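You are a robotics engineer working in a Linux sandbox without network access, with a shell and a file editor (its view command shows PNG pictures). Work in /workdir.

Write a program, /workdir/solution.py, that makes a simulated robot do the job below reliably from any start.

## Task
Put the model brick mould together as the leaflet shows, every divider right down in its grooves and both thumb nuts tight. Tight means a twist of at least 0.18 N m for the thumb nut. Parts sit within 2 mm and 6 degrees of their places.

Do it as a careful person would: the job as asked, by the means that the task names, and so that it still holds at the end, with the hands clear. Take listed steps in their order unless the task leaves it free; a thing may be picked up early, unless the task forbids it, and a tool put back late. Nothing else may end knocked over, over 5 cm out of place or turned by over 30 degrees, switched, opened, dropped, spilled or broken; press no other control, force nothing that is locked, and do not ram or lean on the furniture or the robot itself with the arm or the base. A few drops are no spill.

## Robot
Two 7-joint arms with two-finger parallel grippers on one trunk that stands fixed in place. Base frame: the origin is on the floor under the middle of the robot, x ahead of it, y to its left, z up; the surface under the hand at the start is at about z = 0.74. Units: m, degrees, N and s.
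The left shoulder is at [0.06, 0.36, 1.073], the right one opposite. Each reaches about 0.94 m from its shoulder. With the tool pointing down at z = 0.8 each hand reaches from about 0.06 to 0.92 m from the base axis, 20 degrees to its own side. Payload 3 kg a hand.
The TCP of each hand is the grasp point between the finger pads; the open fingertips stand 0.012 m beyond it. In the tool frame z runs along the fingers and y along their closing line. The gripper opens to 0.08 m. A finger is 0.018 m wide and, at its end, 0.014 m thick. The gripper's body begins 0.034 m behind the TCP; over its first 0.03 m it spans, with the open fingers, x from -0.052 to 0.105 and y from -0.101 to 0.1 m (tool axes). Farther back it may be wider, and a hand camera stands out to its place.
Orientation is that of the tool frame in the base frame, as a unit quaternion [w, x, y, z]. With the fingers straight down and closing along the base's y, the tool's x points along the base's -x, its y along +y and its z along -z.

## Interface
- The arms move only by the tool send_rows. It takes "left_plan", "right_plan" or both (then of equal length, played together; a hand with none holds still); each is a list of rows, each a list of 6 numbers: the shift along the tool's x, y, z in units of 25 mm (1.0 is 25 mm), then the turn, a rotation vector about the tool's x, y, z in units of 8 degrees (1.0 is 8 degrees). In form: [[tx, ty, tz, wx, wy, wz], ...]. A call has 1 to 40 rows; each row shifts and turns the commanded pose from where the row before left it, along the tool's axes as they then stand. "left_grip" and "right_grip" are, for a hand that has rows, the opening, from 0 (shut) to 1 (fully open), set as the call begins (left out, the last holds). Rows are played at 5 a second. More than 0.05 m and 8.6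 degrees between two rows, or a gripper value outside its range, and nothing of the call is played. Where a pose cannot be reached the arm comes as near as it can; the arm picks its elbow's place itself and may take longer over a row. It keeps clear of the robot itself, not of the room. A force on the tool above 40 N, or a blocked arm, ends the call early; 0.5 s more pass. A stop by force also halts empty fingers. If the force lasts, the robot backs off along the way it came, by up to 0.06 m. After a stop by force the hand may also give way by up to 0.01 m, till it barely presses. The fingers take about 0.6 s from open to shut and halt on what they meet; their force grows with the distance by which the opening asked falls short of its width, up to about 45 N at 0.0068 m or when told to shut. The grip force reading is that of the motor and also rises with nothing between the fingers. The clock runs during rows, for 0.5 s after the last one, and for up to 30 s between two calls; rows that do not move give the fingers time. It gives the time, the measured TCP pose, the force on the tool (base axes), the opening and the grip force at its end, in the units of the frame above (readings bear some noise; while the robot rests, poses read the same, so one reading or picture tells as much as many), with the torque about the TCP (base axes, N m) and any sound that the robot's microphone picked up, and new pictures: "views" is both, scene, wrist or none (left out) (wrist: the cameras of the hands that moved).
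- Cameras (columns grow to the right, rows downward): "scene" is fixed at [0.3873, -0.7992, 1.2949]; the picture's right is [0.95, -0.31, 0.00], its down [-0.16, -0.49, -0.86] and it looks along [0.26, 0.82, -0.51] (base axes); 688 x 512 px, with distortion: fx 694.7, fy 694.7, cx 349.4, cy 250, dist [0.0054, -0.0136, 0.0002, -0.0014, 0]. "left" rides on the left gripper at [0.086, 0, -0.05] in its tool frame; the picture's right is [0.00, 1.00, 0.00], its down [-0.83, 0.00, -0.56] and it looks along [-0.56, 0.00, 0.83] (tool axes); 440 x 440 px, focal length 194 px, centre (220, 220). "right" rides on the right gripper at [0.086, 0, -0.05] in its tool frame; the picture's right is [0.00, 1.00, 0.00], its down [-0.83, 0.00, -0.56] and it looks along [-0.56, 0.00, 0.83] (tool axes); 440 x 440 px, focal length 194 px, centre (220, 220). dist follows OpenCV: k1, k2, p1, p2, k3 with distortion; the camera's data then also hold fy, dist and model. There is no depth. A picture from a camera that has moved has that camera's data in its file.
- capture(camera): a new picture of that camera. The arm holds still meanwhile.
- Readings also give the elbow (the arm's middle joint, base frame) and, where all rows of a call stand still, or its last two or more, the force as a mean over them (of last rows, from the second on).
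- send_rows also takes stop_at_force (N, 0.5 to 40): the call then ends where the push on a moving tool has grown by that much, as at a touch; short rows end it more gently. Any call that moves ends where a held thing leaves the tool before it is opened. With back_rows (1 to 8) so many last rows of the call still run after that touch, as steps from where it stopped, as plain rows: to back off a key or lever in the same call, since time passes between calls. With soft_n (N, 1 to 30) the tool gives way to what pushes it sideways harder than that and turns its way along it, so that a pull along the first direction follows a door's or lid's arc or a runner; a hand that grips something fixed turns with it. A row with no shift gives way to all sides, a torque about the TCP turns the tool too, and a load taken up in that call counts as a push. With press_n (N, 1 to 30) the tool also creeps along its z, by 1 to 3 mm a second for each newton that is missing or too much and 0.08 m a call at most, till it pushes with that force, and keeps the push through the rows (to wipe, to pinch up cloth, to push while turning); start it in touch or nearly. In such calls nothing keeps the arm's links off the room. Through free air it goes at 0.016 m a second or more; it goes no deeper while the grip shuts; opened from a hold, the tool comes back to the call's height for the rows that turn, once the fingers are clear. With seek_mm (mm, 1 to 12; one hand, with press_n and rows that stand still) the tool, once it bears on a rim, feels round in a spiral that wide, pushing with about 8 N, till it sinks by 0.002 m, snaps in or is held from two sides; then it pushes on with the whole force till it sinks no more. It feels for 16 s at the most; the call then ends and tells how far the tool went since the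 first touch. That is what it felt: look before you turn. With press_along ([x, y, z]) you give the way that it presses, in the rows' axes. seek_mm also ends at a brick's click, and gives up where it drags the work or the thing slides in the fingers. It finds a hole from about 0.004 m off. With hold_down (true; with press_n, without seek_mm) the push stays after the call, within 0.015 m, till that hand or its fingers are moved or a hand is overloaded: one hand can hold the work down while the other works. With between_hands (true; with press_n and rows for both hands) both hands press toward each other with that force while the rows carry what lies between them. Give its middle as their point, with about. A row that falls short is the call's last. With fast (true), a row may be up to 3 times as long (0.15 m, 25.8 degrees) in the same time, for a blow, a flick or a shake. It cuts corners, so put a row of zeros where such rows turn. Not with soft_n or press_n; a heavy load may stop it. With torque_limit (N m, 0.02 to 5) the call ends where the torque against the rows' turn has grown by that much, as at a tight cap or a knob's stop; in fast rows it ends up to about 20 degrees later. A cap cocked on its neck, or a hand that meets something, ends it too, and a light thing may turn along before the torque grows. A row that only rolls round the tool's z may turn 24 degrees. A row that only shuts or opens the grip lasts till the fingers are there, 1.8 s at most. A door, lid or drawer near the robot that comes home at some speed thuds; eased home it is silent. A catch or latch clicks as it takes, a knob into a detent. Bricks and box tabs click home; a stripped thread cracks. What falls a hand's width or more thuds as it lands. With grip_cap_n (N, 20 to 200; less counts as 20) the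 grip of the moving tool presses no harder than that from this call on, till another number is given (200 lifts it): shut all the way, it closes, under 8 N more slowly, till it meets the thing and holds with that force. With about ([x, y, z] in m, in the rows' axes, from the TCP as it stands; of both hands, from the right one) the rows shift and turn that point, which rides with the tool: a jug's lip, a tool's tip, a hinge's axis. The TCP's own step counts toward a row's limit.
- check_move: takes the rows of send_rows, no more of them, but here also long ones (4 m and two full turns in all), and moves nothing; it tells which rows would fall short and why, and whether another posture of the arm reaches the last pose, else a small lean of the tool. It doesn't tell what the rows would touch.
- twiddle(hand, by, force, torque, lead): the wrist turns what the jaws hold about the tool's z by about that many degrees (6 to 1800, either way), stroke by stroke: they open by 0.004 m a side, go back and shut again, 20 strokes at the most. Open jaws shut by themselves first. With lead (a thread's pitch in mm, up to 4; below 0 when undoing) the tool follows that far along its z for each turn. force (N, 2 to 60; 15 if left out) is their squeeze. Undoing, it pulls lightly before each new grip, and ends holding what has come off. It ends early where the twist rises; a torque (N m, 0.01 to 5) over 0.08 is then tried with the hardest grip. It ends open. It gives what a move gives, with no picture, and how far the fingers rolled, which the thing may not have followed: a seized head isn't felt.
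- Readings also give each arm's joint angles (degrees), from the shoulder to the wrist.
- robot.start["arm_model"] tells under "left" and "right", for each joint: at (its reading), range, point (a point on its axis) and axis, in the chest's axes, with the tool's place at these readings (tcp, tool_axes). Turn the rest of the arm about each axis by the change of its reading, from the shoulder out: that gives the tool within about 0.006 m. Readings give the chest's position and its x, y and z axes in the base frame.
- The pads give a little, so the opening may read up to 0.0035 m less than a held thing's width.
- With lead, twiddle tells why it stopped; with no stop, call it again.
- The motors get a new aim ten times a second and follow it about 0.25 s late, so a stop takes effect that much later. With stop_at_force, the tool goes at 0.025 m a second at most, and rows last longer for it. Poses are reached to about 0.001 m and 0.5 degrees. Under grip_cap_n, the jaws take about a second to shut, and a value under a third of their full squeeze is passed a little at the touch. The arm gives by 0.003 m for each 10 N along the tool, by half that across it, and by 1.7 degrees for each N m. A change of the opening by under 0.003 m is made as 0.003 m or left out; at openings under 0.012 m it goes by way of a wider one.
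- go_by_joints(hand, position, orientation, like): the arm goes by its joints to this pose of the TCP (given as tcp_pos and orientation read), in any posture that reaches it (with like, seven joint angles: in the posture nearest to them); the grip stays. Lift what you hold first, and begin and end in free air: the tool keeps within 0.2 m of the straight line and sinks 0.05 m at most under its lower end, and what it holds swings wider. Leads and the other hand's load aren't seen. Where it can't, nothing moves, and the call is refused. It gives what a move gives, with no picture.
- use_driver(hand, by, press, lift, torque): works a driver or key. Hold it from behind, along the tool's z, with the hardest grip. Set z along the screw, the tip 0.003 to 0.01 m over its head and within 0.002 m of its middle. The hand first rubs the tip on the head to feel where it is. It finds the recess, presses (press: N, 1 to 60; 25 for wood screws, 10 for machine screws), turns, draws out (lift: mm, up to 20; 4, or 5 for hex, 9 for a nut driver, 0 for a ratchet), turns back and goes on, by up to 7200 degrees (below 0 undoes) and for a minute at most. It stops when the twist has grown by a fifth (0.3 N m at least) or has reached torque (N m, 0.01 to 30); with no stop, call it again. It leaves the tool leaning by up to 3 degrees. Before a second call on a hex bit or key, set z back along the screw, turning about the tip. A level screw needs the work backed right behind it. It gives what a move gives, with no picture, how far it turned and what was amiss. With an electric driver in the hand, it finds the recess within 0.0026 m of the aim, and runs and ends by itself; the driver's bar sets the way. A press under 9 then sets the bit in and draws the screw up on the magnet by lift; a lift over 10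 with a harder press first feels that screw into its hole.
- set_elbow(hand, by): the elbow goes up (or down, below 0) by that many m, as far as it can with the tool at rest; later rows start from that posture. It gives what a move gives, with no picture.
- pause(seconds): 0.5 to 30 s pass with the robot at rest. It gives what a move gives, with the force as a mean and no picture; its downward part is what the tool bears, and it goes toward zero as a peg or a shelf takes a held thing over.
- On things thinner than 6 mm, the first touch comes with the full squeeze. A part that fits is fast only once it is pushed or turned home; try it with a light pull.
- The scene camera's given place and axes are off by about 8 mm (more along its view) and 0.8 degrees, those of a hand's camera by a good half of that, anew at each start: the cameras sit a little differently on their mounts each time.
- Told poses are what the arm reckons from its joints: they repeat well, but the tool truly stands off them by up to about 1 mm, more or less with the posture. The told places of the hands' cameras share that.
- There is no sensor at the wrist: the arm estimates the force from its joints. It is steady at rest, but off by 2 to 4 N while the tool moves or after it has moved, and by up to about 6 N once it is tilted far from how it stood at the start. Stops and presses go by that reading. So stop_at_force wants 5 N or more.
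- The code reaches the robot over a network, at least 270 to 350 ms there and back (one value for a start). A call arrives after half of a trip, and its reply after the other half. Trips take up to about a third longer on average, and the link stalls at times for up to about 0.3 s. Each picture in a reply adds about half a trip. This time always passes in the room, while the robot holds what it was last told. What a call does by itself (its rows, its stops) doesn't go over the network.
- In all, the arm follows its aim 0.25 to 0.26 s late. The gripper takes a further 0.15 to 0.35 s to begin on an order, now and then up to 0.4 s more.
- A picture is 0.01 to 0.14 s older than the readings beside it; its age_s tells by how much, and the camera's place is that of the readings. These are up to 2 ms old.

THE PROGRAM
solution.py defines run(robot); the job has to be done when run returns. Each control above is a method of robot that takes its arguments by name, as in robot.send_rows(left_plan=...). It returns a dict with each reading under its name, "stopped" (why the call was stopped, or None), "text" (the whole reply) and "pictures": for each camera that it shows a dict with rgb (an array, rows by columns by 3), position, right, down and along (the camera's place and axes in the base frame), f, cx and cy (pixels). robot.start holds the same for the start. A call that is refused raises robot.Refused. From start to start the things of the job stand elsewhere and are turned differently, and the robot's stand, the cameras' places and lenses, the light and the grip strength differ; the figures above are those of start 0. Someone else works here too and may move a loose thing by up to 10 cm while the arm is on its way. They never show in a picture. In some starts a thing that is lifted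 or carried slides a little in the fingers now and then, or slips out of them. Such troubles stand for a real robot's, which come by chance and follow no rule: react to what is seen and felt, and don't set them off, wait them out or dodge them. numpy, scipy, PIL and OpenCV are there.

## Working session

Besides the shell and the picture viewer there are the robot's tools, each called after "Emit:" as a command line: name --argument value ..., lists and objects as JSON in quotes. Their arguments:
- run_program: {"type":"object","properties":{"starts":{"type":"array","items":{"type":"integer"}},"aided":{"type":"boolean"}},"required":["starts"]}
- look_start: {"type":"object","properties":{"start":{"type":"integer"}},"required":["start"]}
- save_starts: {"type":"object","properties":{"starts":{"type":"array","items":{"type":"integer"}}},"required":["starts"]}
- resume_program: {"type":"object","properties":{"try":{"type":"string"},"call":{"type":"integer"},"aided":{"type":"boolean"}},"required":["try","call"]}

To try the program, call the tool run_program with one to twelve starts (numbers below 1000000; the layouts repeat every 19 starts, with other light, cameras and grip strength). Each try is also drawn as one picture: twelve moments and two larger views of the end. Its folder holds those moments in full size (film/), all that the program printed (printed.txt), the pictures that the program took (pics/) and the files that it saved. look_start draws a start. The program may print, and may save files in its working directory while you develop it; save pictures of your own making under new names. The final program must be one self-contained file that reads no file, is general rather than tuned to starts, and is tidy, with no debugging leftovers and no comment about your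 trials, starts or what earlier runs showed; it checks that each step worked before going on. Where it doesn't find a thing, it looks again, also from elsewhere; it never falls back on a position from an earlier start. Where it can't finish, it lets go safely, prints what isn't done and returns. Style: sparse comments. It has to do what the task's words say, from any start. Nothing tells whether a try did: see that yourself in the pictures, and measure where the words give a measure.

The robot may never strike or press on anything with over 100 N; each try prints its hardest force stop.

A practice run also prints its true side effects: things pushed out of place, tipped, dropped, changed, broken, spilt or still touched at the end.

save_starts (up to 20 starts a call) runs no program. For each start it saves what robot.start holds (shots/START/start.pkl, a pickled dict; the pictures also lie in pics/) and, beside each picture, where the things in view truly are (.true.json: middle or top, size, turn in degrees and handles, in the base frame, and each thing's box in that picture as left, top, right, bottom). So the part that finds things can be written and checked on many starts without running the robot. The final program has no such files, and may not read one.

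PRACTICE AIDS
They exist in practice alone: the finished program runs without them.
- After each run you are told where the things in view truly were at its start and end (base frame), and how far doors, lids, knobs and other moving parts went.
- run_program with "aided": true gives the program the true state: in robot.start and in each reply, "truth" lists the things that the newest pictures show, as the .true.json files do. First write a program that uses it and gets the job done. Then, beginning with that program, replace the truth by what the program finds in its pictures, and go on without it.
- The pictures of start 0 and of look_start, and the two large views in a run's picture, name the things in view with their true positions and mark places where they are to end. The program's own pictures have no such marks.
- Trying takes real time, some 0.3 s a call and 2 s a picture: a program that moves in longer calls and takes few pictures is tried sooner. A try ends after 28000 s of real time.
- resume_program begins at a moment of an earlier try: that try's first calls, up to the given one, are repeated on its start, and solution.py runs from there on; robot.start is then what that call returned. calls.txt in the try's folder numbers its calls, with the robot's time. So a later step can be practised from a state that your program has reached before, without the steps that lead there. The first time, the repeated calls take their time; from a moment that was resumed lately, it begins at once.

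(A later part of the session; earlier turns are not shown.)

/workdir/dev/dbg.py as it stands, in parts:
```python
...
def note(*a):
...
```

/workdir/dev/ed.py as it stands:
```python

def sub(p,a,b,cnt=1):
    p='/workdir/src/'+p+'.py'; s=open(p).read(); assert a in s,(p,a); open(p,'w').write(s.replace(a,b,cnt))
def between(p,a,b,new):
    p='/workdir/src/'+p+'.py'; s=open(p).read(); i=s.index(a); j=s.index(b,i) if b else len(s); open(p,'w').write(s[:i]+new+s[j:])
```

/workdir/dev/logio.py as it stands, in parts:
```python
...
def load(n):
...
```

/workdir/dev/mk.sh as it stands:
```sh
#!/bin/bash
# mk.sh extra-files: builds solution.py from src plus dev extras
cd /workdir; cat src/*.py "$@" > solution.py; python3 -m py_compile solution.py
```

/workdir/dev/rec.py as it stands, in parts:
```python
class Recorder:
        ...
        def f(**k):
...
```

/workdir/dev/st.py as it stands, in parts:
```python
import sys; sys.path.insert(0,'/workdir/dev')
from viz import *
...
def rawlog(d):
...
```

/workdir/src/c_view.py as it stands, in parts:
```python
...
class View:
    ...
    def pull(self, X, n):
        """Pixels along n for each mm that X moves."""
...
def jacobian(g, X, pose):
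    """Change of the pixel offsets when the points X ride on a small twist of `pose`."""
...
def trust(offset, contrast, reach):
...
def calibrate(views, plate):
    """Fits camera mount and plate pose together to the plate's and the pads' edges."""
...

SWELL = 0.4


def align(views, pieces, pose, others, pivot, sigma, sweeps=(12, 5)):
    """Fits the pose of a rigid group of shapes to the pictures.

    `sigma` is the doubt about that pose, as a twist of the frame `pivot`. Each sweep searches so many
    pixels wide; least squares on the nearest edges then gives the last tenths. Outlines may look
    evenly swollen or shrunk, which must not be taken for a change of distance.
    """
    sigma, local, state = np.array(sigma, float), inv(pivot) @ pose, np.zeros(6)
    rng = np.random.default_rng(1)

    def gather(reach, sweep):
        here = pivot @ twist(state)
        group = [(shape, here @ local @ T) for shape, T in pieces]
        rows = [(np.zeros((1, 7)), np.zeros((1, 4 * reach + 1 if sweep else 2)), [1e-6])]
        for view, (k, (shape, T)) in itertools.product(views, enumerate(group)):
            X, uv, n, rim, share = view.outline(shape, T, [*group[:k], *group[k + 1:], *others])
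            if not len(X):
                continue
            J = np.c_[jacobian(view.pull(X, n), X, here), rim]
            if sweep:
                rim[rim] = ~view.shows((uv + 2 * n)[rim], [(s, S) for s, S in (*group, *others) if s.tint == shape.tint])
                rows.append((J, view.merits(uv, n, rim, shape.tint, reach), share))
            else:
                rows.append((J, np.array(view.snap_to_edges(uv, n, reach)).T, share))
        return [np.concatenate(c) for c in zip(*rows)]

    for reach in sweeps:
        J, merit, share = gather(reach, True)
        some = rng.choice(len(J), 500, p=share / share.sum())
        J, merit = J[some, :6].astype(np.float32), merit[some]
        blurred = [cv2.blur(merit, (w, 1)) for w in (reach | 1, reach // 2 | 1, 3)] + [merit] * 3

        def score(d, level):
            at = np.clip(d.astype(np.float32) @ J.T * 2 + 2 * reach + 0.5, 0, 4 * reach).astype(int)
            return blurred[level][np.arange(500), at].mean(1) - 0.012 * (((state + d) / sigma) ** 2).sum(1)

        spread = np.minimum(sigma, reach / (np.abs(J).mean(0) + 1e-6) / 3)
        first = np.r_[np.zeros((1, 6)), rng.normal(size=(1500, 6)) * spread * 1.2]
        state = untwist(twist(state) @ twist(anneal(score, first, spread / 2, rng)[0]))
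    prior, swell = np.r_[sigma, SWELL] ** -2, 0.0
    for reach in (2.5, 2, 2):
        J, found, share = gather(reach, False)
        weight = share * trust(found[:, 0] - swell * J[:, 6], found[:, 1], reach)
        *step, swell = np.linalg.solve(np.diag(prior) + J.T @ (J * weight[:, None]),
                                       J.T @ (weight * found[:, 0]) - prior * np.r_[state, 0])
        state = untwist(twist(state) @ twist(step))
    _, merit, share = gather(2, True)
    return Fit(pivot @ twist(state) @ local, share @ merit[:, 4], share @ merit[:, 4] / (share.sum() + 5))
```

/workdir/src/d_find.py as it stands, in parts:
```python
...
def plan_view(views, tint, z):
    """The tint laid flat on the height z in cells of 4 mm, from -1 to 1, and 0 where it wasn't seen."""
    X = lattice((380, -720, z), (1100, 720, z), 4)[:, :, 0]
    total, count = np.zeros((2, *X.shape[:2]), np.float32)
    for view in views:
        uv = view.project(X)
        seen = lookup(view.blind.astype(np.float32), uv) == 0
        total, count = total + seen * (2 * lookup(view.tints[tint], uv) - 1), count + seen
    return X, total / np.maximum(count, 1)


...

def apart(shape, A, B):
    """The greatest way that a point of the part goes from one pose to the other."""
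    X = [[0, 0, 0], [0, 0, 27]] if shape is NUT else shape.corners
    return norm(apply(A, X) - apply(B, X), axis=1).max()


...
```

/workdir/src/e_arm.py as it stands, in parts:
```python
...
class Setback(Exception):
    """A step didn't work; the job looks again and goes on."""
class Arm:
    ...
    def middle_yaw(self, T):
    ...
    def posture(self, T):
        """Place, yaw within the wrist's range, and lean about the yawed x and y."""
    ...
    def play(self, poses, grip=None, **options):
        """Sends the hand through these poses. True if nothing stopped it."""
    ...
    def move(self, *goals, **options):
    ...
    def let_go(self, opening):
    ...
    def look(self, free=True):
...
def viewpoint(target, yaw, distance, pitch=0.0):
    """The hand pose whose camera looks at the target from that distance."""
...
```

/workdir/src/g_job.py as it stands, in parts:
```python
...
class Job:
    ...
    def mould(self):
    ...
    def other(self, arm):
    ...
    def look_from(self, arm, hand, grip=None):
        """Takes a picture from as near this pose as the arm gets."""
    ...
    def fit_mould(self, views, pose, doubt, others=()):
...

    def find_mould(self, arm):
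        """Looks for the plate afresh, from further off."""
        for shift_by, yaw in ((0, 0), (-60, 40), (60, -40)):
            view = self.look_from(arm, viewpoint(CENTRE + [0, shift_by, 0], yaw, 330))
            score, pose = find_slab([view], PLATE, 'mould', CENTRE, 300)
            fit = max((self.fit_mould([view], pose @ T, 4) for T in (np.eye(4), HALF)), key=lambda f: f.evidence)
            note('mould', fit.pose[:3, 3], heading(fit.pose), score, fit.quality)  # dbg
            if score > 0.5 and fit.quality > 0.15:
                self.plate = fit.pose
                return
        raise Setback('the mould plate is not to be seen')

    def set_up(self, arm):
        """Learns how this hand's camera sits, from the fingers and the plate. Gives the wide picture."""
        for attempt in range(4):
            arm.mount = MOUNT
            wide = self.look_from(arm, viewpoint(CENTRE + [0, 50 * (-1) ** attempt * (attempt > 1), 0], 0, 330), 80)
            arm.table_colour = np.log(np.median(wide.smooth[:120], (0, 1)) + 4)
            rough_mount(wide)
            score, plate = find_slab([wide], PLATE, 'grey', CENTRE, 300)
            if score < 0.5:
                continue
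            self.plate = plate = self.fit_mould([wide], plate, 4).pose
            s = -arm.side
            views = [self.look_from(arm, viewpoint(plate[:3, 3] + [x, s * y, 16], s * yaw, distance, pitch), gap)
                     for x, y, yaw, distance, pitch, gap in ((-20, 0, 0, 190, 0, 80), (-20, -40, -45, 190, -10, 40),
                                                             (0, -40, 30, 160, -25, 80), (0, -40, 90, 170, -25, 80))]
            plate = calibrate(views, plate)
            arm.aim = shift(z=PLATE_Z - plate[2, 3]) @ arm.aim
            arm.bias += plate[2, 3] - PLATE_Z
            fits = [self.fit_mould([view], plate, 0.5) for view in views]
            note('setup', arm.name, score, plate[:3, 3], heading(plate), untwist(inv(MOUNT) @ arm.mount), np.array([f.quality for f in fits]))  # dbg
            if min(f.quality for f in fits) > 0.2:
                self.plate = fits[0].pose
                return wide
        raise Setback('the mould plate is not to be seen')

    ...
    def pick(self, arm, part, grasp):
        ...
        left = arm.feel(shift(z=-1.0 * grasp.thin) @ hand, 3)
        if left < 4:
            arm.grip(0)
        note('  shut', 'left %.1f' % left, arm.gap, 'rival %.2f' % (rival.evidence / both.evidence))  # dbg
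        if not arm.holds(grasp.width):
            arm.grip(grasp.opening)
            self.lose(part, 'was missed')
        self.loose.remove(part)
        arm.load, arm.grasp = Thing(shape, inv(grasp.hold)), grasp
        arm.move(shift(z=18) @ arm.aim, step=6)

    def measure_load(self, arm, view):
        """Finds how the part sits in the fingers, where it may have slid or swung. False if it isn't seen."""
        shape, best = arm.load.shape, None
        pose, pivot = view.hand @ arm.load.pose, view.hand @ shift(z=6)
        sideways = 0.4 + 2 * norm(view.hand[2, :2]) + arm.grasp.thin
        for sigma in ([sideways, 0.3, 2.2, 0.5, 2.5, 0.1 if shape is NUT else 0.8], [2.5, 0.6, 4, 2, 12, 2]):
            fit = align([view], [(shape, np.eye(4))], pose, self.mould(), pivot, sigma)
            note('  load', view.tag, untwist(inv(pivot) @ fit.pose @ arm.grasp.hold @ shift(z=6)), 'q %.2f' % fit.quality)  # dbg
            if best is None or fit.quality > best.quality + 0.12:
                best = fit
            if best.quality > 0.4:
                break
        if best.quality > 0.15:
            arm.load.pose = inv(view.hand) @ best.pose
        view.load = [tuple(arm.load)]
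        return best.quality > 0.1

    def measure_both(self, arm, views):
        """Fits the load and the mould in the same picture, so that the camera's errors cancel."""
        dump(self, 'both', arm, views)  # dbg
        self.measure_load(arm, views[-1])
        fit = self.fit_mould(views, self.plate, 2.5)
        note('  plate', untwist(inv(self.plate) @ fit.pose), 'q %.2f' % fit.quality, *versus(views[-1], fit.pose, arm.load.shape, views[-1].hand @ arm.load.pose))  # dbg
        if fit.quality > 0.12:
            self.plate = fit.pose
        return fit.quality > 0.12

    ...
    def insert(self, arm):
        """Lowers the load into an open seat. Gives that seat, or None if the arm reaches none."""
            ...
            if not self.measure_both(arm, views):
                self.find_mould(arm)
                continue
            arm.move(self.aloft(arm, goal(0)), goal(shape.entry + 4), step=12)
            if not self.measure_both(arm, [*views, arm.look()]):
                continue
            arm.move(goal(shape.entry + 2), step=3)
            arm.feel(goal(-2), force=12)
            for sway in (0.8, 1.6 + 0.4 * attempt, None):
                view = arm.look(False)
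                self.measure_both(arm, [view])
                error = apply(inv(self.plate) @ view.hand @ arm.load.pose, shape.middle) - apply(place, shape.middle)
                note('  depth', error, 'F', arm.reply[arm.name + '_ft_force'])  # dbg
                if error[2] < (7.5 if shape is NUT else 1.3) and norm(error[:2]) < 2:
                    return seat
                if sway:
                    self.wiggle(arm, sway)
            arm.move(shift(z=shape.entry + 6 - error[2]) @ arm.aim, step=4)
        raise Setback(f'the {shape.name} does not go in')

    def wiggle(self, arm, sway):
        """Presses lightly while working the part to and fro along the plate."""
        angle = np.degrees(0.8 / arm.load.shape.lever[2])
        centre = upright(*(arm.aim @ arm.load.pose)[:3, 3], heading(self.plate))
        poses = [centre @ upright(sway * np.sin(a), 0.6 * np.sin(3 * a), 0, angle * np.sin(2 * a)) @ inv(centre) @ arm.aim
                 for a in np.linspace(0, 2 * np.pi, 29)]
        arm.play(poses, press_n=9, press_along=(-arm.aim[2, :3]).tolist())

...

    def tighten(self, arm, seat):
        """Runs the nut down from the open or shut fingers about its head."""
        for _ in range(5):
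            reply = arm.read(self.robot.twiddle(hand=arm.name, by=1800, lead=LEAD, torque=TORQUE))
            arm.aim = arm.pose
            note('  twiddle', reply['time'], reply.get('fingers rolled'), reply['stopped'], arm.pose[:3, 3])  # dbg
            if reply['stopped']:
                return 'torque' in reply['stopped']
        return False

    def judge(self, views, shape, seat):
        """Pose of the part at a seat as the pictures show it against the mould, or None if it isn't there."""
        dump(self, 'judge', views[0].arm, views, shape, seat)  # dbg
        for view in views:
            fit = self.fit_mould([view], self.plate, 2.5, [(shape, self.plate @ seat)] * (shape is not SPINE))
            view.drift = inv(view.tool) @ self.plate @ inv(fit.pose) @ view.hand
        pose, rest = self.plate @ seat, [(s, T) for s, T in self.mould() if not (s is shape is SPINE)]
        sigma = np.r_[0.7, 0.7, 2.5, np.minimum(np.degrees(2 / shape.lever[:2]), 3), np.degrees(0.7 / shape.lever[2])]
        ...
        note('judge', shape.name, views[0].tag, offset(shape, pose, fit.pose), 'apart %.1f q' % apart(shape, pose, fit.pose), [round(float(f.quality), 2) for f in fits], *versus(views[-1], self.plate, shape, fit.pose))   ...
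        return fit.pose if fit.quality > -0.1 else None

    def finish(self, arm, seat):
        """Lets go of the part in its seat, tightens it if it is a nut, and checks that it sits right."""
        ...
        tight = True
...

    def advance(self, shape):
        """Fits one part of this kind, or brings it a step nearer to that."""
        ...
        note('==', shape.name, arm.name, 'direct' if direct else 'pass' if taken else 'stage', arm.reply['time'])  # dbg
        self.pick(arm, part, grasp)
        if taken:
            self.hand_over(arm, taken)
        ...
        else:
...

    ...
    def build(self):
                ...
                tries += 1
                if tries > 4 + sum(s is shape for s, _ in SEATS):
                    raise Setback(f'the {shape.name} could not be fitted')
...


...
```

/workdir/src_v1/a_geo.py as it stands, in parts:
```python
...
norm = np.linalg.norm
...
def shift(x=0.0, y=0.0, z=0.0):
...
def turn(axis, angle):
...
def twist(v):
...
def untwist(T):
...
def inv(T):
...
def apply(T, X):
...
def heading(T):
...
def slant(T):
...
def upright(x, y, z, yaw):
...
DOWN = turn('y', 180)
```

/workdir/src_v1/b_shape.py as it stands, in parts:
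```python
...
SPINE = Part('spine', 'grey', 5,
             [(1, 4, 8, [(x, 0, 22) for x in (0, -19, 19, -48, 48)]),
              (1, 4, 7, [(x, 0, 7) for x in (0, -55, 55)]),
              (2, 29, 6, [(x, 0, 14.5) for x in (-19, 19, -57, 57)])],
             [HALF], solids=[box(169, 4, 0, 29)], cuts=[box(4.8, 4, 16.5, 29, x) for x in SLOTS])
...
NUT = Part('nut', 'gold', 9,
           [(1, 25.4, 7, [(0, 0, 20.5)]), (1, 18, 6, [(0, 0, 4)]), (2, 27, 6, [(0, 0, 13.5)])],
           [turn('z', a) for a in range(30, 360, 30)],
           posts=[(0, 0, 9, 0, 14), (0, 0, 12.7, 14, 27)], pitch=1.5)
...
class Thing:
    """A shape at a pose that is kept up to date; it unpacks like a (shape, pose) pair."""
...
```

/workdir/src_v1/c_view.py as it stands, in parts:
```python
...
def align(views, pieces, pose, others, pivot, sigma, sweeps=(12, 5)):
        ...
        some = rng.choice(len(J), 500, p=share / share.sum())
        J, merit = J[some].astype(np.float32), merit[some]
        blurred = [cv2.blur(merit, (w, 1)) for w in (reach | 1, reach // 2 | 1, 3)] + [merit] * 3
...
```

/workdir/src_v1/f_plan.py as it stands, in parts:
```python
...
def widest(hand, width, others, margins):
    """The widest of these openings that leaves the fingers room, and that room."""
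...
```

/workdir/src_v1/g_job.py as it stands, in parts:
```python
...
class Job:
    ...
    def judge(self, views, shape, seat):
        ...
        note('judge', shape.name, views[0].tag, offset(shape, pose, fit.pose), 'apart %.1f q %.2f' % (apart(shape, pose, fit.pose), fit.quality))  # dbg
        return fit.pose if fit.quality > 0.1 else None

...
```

```bash
cd /workdir; grep -h 'twiddle' runs/011_start*/dbg.txt | cut -c1-330 | head -24; grep -h -A3 'twiddle' runs/011_start20/dbg.txt | grep judge | cut -c1-200; python3 - <<'E'
import sys; sys.path.insert(0,'dev')
from st import *
L=rawlog('runs/011_start20')
for n,k,r in L:
    if n=='twiddle': print(k, {a:b for a,b in r.items() if not a.startswith(('left','chest','truth','pictures','text'))})
E
```

```text
  twiddle 843.00 1060.00 None [652.6 -64.8 815. ]
  twiddle 904.60 900.00 None [652.2 -64.5 811.5]
  twiddle 942.00 250.00 the twist at the wrist rose to the torque asked for [651.9 -64.6 811.2]
  twiddle 1084.90 1040.00 None [736.9 110.2 817.2]
  twiddle 1147.40 890.00 None [736.7 110.5 815.2]
  twiddle 1209.80 592.00 the twist at the wrist rose to the torque asked for [737.3 110.8 812.6]
  twiddle 721.50 1050.00 None [ 710.  -120.3  815.4]
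  twiddle 785.10 900.00 None [ 709.2 -121.   812. ]
  twiddle 821.20 246.00 the twist at the wrist rose to the torque asked for [ 707.9 -121.6  810.6]
  twiddle 932.70 1050.00 None [734.1  71.6 817.5]
  twiddle 995.90 900.00 None [728.5  73.6 815.2]
  twiddle 1031.80 215.00 the twist at the wrist rose to the torque asked for [727.5  73.5 814.7]
  twiddle 1342.90 1060.00 None [626.3 -16.4 816.3]
  twiddle 1407.00 900.00 None [626.2 -17.2 813.5]
  twiddle 1445.20 272.00 the twist at the wrist rose to the torque asked for [625.8 -17.3 812.3]
  twiddle 1593.30 1090.00 None [692.9 165.4 816.3]
  twiddle 1657.80 890.00 None [691.6 165.7 813.7]
  twiddle 1695.20 224.00 the twist at the wrist rose to the torque asked for [690.8 165.8 812.8]
  twiddle 893.60 1080.00 None [ 687.5 -123.2  817.3]
  twiddle 957.10 900.00 None [ 687.3 -123.   814.4]
  twiddle 993.30 210.00 the twist at the wrist rose to the torque asked for [ 687.2 -123.6  813.6]
  twiddle 1103.60 1050.00 None [644.3  65.8 817. ]
  twiddle 1166.50 900.00 None [644.4  66.2 814.9]
  twiddle 1203.30 235.00 the twist at the wrist rose to the torque asked for [645.1  66.3 814.1]
judge nut 296 [-0.7 -0.1 -0.6  0.5 -2.  -0. ] apart 1.3 q [0.45] | plate err [-2.   0.6  0.6] rel err [0.4 0.5 0.1] true [96.9 -0.6 58. ]
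judge nut 321 [ 0.4 -0.  -0.6  0.6 -1.6 -0. ] apart 1.0 q [0.63] | plate err [1.9 3.8 0.9] rel err [-1.   2.1  0.1] true [-96.6  -2.2  58.1]
{'hand': 'right', 'by': 1800, 'lead': 1.25, 'torque': 0.3} {'stopped': None, 'time': 721.5, 'right_tcp_pos': [0.71, -0.1203, 0.8142], 'right_orientation': [0.001, 0.749, 0.662, -0.006], 'right_ft_force': [0.8, 0.5, 0.9], 'right_mean force': [0.73, 0.72, 0.87], 'right_torque': [-0.04, 0.25, -0.06], 'right_finger_gap': 0.0407, 'right_grip_force': 0.0, 'right_joint angles': [33.5, 45.9, -15.6, 90.9, 15.1, 45.9, 108.9], 'right_elbow': [0.308, -0.223, 1.2359], 'fingers rolled': 1050.0, 'strokes': 7}
{'hand': 'right', 'by': 1800, 'lead': 1.25, 'torque': 0.3} {'stopped': None, 'time': 785.1, 'right_tcp_pos': [0.7092, -0.121, 0.8108], 'right_orientation': [-0.002, 0.751, 0.66, -0.007], 'right_ft_force': [1.6, 0.4, -0.1], 'right_mean force': [1.39, 0.4, -0.19], 'right_torque': [-0.11, 0.25, 0.05], 'right_finger_gap': 0.0407, 'right_grip_force': 0.1, 'right_joint angles': [33.9, 46.4, -16.2, 90.9, 16.2, 46.0, 108.4], 'right_elbow': [0.3079, -0.2208, 1.234], 'fingers rolled': 900.0, 'strokes': 6}
{'hand': 'right', 'by': 1800, 'lead': 1.25, 'torque': 0.3} {'stopped': 'the twist at the wrist rose to the torque asked for', 'time': 821.2, 'right_tcp_pos': [0.7079, -0.1216, 0.8094], 'right_orientation': [-0.009, -0.516, 0.857, 0.001], 'right_ft_force': [0.0, 1.1, 0.0], 'right_mean force': [0.02, 1.03, 0.08], 'right_torque': [-0.09, 0.19, 0.11], 'right_finger_gap': 0.0396, 'right_grip_force': 0.1, 'right_joint angles': [8.8, 45.9, 13.4, 91.2, -13.6, 45.6, -34.1], 'right_elbow': [0.3359, -0.2981, 1.2349], 'fingers rolled': 246.0, 'strokes': 4}
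{'hand': 'right', 'by': 1800, 'lead': 1.25, 'torque': 0.3} {'stopped': None, 'time': 932.7, 'right_tcp_pos': [0.7341, 0.0716, 0.8163], 'right_orientation': [-0.003, 0.566, 0.824, -0.006], 'right_ft_force': [0.3, 1.7, 0.3], 'right_mean force': [0.15, 1.9, -0.23], 'right_torque': [-0.34, 0.19, 0.16], 'right_finger_gap': 0.0407, 'right_grip_force': 0.1, 'right_joint angles': [35.1, 74.0, -6.6, 36.6, 6.8, 70.4, 99.9], 'right_elbow': [0.332, -0.1799, 1.0808], 'fingers rolled': 1050.0, 'strokes': 7}
{'hand': 'right', 'by': 1800, 'lead': 1.25, 'torque': 0.3} {'stopped': None, 'time': 995.9, 'right_tcp_pos': [0.7285, 0.0736, 0.814], 'right_orientation': [-0.005, 0.571, 0.821, -0.001], 'right_ft_force': [0.0, 1.1, 0.9], 'right_mean force': [0.05, 0.79, 0.03], 'right_torque': [-0.06, -0.06, 0.12], 'right_finger_gap': 0.0407, 'right_grip_force': 0.1, 'right_joint angles': [36.6, 70.7, -8.6, 43.4, 9.4, 66.7, 99.7], 'right_elbow': [0.3278, -0.176, 1.1011], 'fingers rolled': 900.0, 'strokes': 6}
{'hand': 'right', 'by': 1800, 'lead': 1.25, 'torque': 0.3} {'stopped': 'the twist at the wrist rose to the torque asked for', 'time': 1031.8, 'right_tcp_pos': [0.7275, 0.0735, 0.8135], 'right_orientation': [-0.002, 0.883, -0.469, -0.004], 'right_ft_force': [0.7, 0.2, 2.4], 'right_mean force': [0.66, 0.29, 2.38], 'right_torque': [-0.15, 0.24, 0.14], 'right_finger_gap': 0.0396, 'right_grip_force': 0.0, 'right_joint angles': [25.5, 70.7, 16.4, 44.8, -16.4, 66.2, -86.3], 'right_elbow': [0.3432, -0.1991, 1.103], 'fingers rolled': 215.0, 'strokes': 4}
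```

```bash
cd /workdir; grep -H -B3 '!!' runs/011_start*/dbg.txt runs/010_start*/dbg.txt | grep -v 'does not go' | grep -B3 -E 'slipped|moved|not where|missed|other way|reach' | cut -c10-190; cat runs/011_start27/printed.txt | tail -5; ls runs/011_start27
```

```text
start27/dbg.txt-  near q 0.66 0.66 [-1.3 -1.  -0.7  0.  -0.   0. ] [-1.  -0.8 -0.5  0.   0.   0. ]
start27/dbg.txt-  shut left 1.3 25.60 rival -0.20
start27/dbg.txt-  stop right 803.50 [ -52.4 -182.1   -3.3] [0.5, 0.7, -0.4] 0.00 stopped in row 3 (right hand): the held thing left the tool; the commanded pose is now the
start27/dbg.txt:!! the nut slipped out of the fingers

start29/dbg.txt-pick rail right 133 True q 0.82 [-0.   1.   0.6 -0.   0.  -0. ] hand [470.   30.  768.5  90.    0.    0. ] open 28 [ 0.   0.  28.5]
start29/dbg.txt-  near q 0.82 0.80 [-0.1 -0.3  0.2 -0.  -0.  -0. ] [-0.1 -0.1  0.  -0.  -0.  -0.1]
start29/dbg.txt-  shut left 4.2 28.10 rival 0.97
start29/dbg.txt:!! the rail was missed

start19/dbg.txt-  stop right 759.30 [-74.8  -0.4  58. ] [-0.9, 0.3, 0.8] 20.10 None
start19/dbg.txt-  stop right 760.50 [-83.4  -1.6  75.1] [-0.9, 0.2, 0.3] 20.10 None
start19/dbg.txt-  shut left 112.3 20.10 rival 0.47
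start19/dbg.txt:!! the spine was missed

start22/dbg.txt-== spine right stage 38.60
start22/dbg.txt-pick spine right 0 False q 0.37 [-0.5 -3.5 -1.4  1.1  0.3 -0.3] hand [864.3 -65.2 764.4  89.7 -30.4   0.4] open 14 [-0.  0.  2.]
start22/dbg.txt-  near q 0.62 0.19 [ -1.4  -2.2  -1.  -10.4   0.5  -0.2] [-2.1 -0.3  2.9  1.8 -0.9  0.2]
start22/dbg.txt:!! the spine has been moved

start22/dbg.txt-  stop right 327.90 [-3.7 -8.1 -0.5] [0.1, 0.9, 9.2] 11.70 None
start22/dbg.txt-  load 0 [ 0.1 -0.2 -1.9 -0.2  2.7  0.2] q 0.68
start22/dbg.txt-  plate [-0.7 -0.7 -0.5  0.  -0.1  0.6] q -0.16
start22/dbg.txt:!! the mould has been moved

start22/dbg.txt-  stop right 501.90 [-0.2  0.6 -1.6] [-1.3, 0.6, 8.1] 11.70 None
start22/dbg.txt-  load 0 [-0.5 -0.  -0.8  0.   0.3 -0.5] q 0.69
start22/dbg.txt-  plate [ 0.3 -0.2  0.   0.   0.   0.1] q 0.11
start22/dbg.txt:!! the mould has been moved

start22/dbg.txt-  stop right 565.70 [-1.3 -0.2 -0.1] [-4.1, 2.7, 5.8] 11.70 None
start22/dbg.txt-  load 0 [-0.3 -0.  -0.7  0.  -1.  -0.3] q 0.76
start22/dbg.txt-  plate [ 0.3 -1.5 -0.1  0.  -0.  -0.1] q 0.11
start22/dbg.txt:!! the mould has been moved

start22/dbg.txt-  stop right 603.10 [0.1 1.5 6.8] [0.0, 1.5, -0.4] 11.70 stopped in row 5 (right hand): the force on the tool changed by as much as was asked; the 
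start22/dbg.txt-  load 0 [-0.1 -0.  -0.9 -0.  -0.  -0.1] q 0.72
start22/dbg.txt-  plate [ 0.5 -0.5  0.2  0.   0.1  0.1] q 0.11
start22/dbg.txt:!! the mould has been moved

start22/dbg.txt-  stop right 657.10 [-0.7 -3.5 -2.5] [-0.3, 0.4, 2.4] 11.70 stopped in row 3 (right hand): it sank and bears again, or is held from two sides; the com
start22/dbg.txt-  load 0 [-0.1 -0.1 -1.4 -0.   1.3 -0.1] q 0.73
start22/dbg.txt-  plate [ 0.4  0.4  0.4  0.2 -0.   0.1] q 0.09
start22/dbg.txt:!! the mould has been moved

start22/dbg.txt-  stop right 732.60 [-1.8 -3.7 -2.1] [-1.7, -0.3, 1.2] 11.70 stopped in row 3 (right hand): it sank and bears again, or is held from two sides; the com
start22/dbg.txt-  load 0 [-0.1 -0.2 -1.3 -0.1 -0.4 -0.1] q 0.73
start22/dbg.txt-  plate [ 0.1 -1.1 -0.   0.1 -0.   0.1] q 0.08
start22/dbg.txt:!! the mould has been moved

start22/dbg.txt-  stop right 832.50 [-2.9 -7.8 -3. ] [-1.2, 0.2, -0.2] 11.70 stopped in row 3 (right hand): it sank and bears again, or is held from two sides; the com
start22/dbg.txt-  load 0 [-0.  -0.1 -1.3 -0.  -2.2 -0.7] q 0.70
start22/dbg.txt-  plate [ 0.1 -0.4  0.   0.1  0.  -0.5] q 0.05
start22/dbg.txt:!! the mould has been moved

start22/dbg.txt-  stop right 889.60 [-2.4 -7.  -2.6] [1.4, 3.5, 0.3] 11.70 stopped in row 3 (right hand): it sank and bears again, or is held from two sides; the com
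start22/dbg.txt-  load 0 [ 0.3 -0.2 -1.8 -0.2  0.7 -0.2] q 0.68
start22/dbg.txt-  plate [ 0.8  0.2 -0.2  0.1  0.   0.2] q 0.09
start22/dbg.txt:!! the mould has been moved

start22/dbg.txt-  stop right 950.00 [-4.  -8.5 -2.7] [0.0, 2.2, 0.8] 11.70 stopped in row 3 (right hand): it sank and bears again, or is held from two sides; the com
start22/dbg.txt-  load 0 [ 0.1 -0.1 -1.2 -0.  -1.4 -0.5] q 0.74
start22/dbg.txt-  plate [-0.6 -0.9 -0.2  0.1  0.   0.4] q 0.10
start22/dbg.txt:!! the mould has been moved

start22/dbg.txt-  stop right 995.60 [-0.2  0.4 -0.4] [-0.1, 0.1, 4.9] 11.70 None
start22/dbg.txt-  load 0 [ 0.4 -0.2 -2.2  0.  -0.1 -0.2] q 0.72
start22/dbg.txt-  plate [ 0.1 -0.   0.2  0.1  0.   0.1] q 0.10
start22/dbg.txt:!! the mould has been moved

start22/dbg.txt-  stop right 1051.20 [-2.  -7.4 -2.4] [-1.1, -0.3, 3.4] 11.70 stopped in row 3 (right hand): it sank and bears again, or is held from two sides; the com
start22/dbg.txt-  load 0 [-0.3 -0.1 -1.3  0.  -1.5 -0.6] q 0.73
start22/dbg.txt-  plate [-0.2  0.   0.2  0.2  0.1  0.1] q 0.08
start22/dbg.txt:!! the mould has been moved

start22/dbg.txt-  stop right 1113.80 [-1.6 -3.3 -0.2] [-5.0, 5.6, 4.7] 11.70 None
start22/dbg.txt-  load 0 [ 0.3 -0.3 -2.5 -0.   1.2  0.8] q 0.71
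start22/dbg.txt-  plate [ 0.2 -0.7  0.   0.  -0.1  0.8] q 0.09
start22/dbg.txt:!! the mould has been moved

start22/dbg.txt-  stop right 1169.50 [-1.5 -5.2 -2.6] [-0.5, 0.5, 2.0] 11.70 stopped in row 3 (right hand): it sank and bears again, or is held from two sides; the com
start22/dbg.txt-  load 0 [-0.4 -0.1 -1.3  0.  -2.  -0.6] q 0.74
start22/dbg.txt-  plate [ 0.3 -0.2  0.2  0.1  0.1  0. ] q 0.12
start22/dbg.txt:!! the mould has been moved

start26/dbg.txt:!! the divider is askew in the fingers
start26/dbg.txt-  load 0 [-0.   0.   3.7  0.1  1.  -0.1] q 0.62
start26/dbg.txt-  stop left 575.10 [31.6 -5.  58.6] [0.1, -0.5, -2.5] 0.00 stopped in row 10 (left hand): the held thing left the tool; the commanded pose is now the
start26/dbg.txt:!! the divider slipped out of the fingers
the spine does not go in
the nut slipped out of the fingers
The mould is together and both nuts are tight.
calls.txt
dbg.txt
film
film.png
log.pkl
pics
printed.txt
solution.py
state.pkl
```

```bash
cd /workdir/dev; cat > /tmp/e1.py <<'E'
import sys; sys.path.insert(0,'/workdir/dev')
from ed import *
# align without swell
sub('c_view',"SWELL = 0.4\n\n\n","")
sub('c_view',"""gives the last tenths. Outlines may look
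    evenly swollen or shrunk, which must not be taken for a change of distance.
""","""gives the last tenths.
""")
sub('c_view',"rows = [(np.zeros((1, 7)),","rows = [(np.zeros((1, 6)),")
sub('c_view',"J = np.c_[jacobian(view.pull(X, n), X, here), rim]","J = jacobian(view.pull(X, n), X, here)")
sub('c_view',"J[some, :6].astype","J[some].astype")
between('c_view',"    prior, swell = np.r_","        state = untwist(twist(state) @ twist(step))","""    for reach in (2.5, 2, 2):
        J, found, share = gather(reach, False)
        weight = share * trust(*found.T, reach)
        step = np.linalg.solve(np.diag(sigma ** -2) + J.T @ (J * weight[:, None]),
                               J.T @ (weight * found[:, 0]) - state / sigma ** 2)
""")
sub('g_job',"    def find_mould(self, arm):","""    def register(self, view, doubt, others=()):
        \"\"\"Corrects the picture's pose so that the mould appears where it is believed to be.\"\"\"
        fit = self.fit_mould([view], self.plate, doubt, others)
        view.drift = inv(view.tool) @ self.plate @ inv(fit.pose) @ view.hand
        return fit.quality > 0.12

    def find_mould(self, arm):""")
sub('g_job',"            plate = calibrate(views, plate)\n","""            for view in views:
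                self.register(view, 5)
            plate = calibrate(views, plate)
""")
sub('g_job',"min(f.quality for f in fits) > 0.2:","min(f.quality for f in fits) > 0.1:")
between('g_job',"    def measure_load(","    def measure_both(",'''    def measure_load(self, arm, view):
        """Finds how the part sits in the fingers, where it may have slid or swung."""
        shape, view.load = arm.load.shape, []
        pose = view.hand @ inv(arm.grasp.hold)
        pivot = upright(*apply(view.hand, [0, 0, 6]), heading(view.hand))
        sideways = 0.4 + arm.grasp.thin + 2 * (not arm.grasp.fitting)
        best = None
        for sigma in ([sideways, 0.3, 2.2, 0.5, 2.5, 0.1 if shape is NUT else 0.8], [2.5, 0.6, 4, 2, 12, 2]):
            fit = align([view], [(shape, np.eye(4))], pose, self.mould(), pivot, sigma)
            note('  load', view.tag, untwist(inv(pivot) @ fit.pose @ inv(pose) @ pivot), 'q %.2f' % fit.quality)  # dbg
            if best is None or fit.quality > max(best.quality + 0.15, 0.3):
                best = fit
            if best.quality > 0.35:
                break
        arm.load.pose = inv(view.hand) @ best.pose
        view.load = [tuple(arm.load)]

''')
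sub('g_job',"""        arm.load, arm.grasp = Thing(shape, inv(grasp.hold)), grasp
        arm.move(shift(z=18) @ arm.aim, step=6)
""","""        arm.load, arm.grasp = Thing(shape, inv(grasp.hold)), grasp
""")
between('g_job',"            for sway in (0.8,","            arm.move(shift(z=shape.entry + 6",'''            for sway in (1.8, 3.2, None):
                view = arm.look(False)
                self.measure_both(arm, [view])
                error = apply(inv(self.plate) @ view.hand @ arm.load.pose, shape.middle) - apply(place, shape.middle)
                note('  depth', error, 'F', arm.reply[arm.name + '_ft_force'])  # dbg
                if error[2] < (8.3 if shape is NUT else 1.4 if sway else 5) and norm(error[:2]) < 3:
                    return seat
                if sway:
                    self.wiggle(arm, sway)
''')
between('g_job',"        angle = np.degrees(0.8 /","        arm.play(poses, press_n",'''        across = 0.3 + 0.3 * sway
        angle = np.degrees(0.8 / arm.load.shape.lever[2])
        centre = upright(*(arm.aim @ arm.load.pose)[:3, 3], heading(self.plate))
        poses = [centre @ upright(sway * np.sin(a), across * np.sin(5 * a), 0, angle * np.sin(3 * a)) @ inv(centre) @ arm.aim
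                 for a in np.linspace(0, 2 * np.pi, 40)]
''')
sub('g_job',"""        for view in views:
            fit = self.fit_mould([view], self.plate, 2.5, [(shape, self.plate @ seat)] * (shape is not SPINE))
            view.drift = inv(view.tool) @ self.plate @ inv(fit.pose) @ view.hand
""","""        if not all([self.register(view, 2.5, [(shape, self.plate @ seat)] * (shape is not SPINE)) for view in views]):
            return None
""")
sub('g_job',"fit.quality > -0.1 else None","fit.quality > 0.1 else None")
between('g_job',"    def finish(","    def advance(",'''    def inspect(self, arm, shape, seat):
        """Judges the seat from where the hand is and from the side; twice, as the plate may have slid."""
        for _ in range(2):
            yaw, target = arm.posture(arm.aim)[3], apply(self.plate @ seat, shape.middle)
            yaw += 80 if yaw < arm.middle_yaw(arm.aim) else -80
            views = [arm.look(), self.look_from(arm, viewpoint(target, yaw, 130, -10), 80)]
            fit = self.fit_mould(views, self.plate, 4, [(shape, self.plate @ seat)])
            if fit.quality > 0.12:
                self.plate = fit.pose
                pose = self.judge(views, shape, seat)
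                if pose is not None:
                    return pose
            self.find_mould(arm)
            self.look_from(arm, viewpoint(apply(self.plate @ seat, shape.middle), 0, 130, -10))
        self.last_seen = (self.plate @ seat)[:3, 3]
        raise Setback(f'the {shape.name} is not in its seat')

    def finish(self, arm, seat):
        """Lets go of the part in its seat, tightens it if it is a nut, and checks that it sits right."""
        shape, hand = arm.load.shape, arm.aim
        opening = widest(hand, arm.grasp.width, self.mould(), (5, 3, 1.75))[0]
        tight = True
        if shape is NUT:
            if slant(hand @ DOWN) > 1.5:
                arm.let_go(opening)
                arm.move(upright(*(self.plate @ seat)[:2, 3], hand[2, 3], arm.posture(hand)[3]) @ DOWN, step=2)
            arm.load = None
            tight = self.tighten(arm)
        arm.let_go(opening)
        arm.move(arm.aim @ shift(z=-28), step=7)
        pose = self.inspect(arm, shape, seat)
        if apart(shape, self.plate @ seat, pose, foot=shape is SPINE) > 2.2 or not tight:
            self.loose.append(Thing(shape, pose))
            raise Setback(f'the {shape.name} is not right down')
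        self.todo = [(s, T) for s, T in self.todo if T is not seat]
        self.built.append((shape, seat))

''')
sub('g_job',"def tighten(self, arm, seat):","def tighten(self, arm):")
sub('d_find','''def apart(shape, A, B):
    """The greatest way that a point of the part goes from one pose to the other."""
    X = [[0, 0, 0], [0, 0, 27]] if shape is NUT else shape.corners
''','''def apart(shape, A, B, foot=False):
    """The greatest way that a point of the part, or of its foot's middle line, goes between two poses."""
    X = [[0, 0, 0], [0, 0, 27]] if shape is NUT else shape.corners * [1, not foot, not foot]
''')
sub('g_job',"""        self.pick(arm, part, grasp)
        if taken:""","""        threaded = [T for T in seats if shape is NUT and apart(NUT, self.plate @ T @ shift(z=4), part.pose) < 8]
        self.pick(arm, part, grasp)
        if threaded:
            return self.finish(arm, threaded[0])
        arm.move(shift(z=18) @ arm.aim, step=6)
        if taken:""")
sub('g_job',"tries > 4 + sum","tries > 6 + sum")
E
python3 /tmp/e1.py; cd ..; dev/mk.sh dev/rec.py dev/dbg.py; grep -n 'measure_load' src/*.py
```

```text
src/g_job.py:217:    def measure_load(self, arm, view):
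src/g_job.py:237:        self.measure_load(arm, views[-1])
src/g_job.py:248:        self.measure_load(arm, arm.look())
src/g_job.py:272:        self.measure_load(giver, giver.look())
src/g_job.py:285:        self.measure_load(giver, view)
```

```bash
cd /workdir/dev; python3 - <<'E'
from ed import *
sub('g_job',"pivot = upright(*apply(view.hand, [0, 0, 6]), heading(view.hand))","pivot = view.hand @ shift(z=6) @ turn('y', np.degrees(np.arctan2(-view.hand[2, 0], -view.hand[2, 2])))")
E
cd ..; dev/mk.sh dev/rec.py dev/dbg.py
```

```text
(no output)
```

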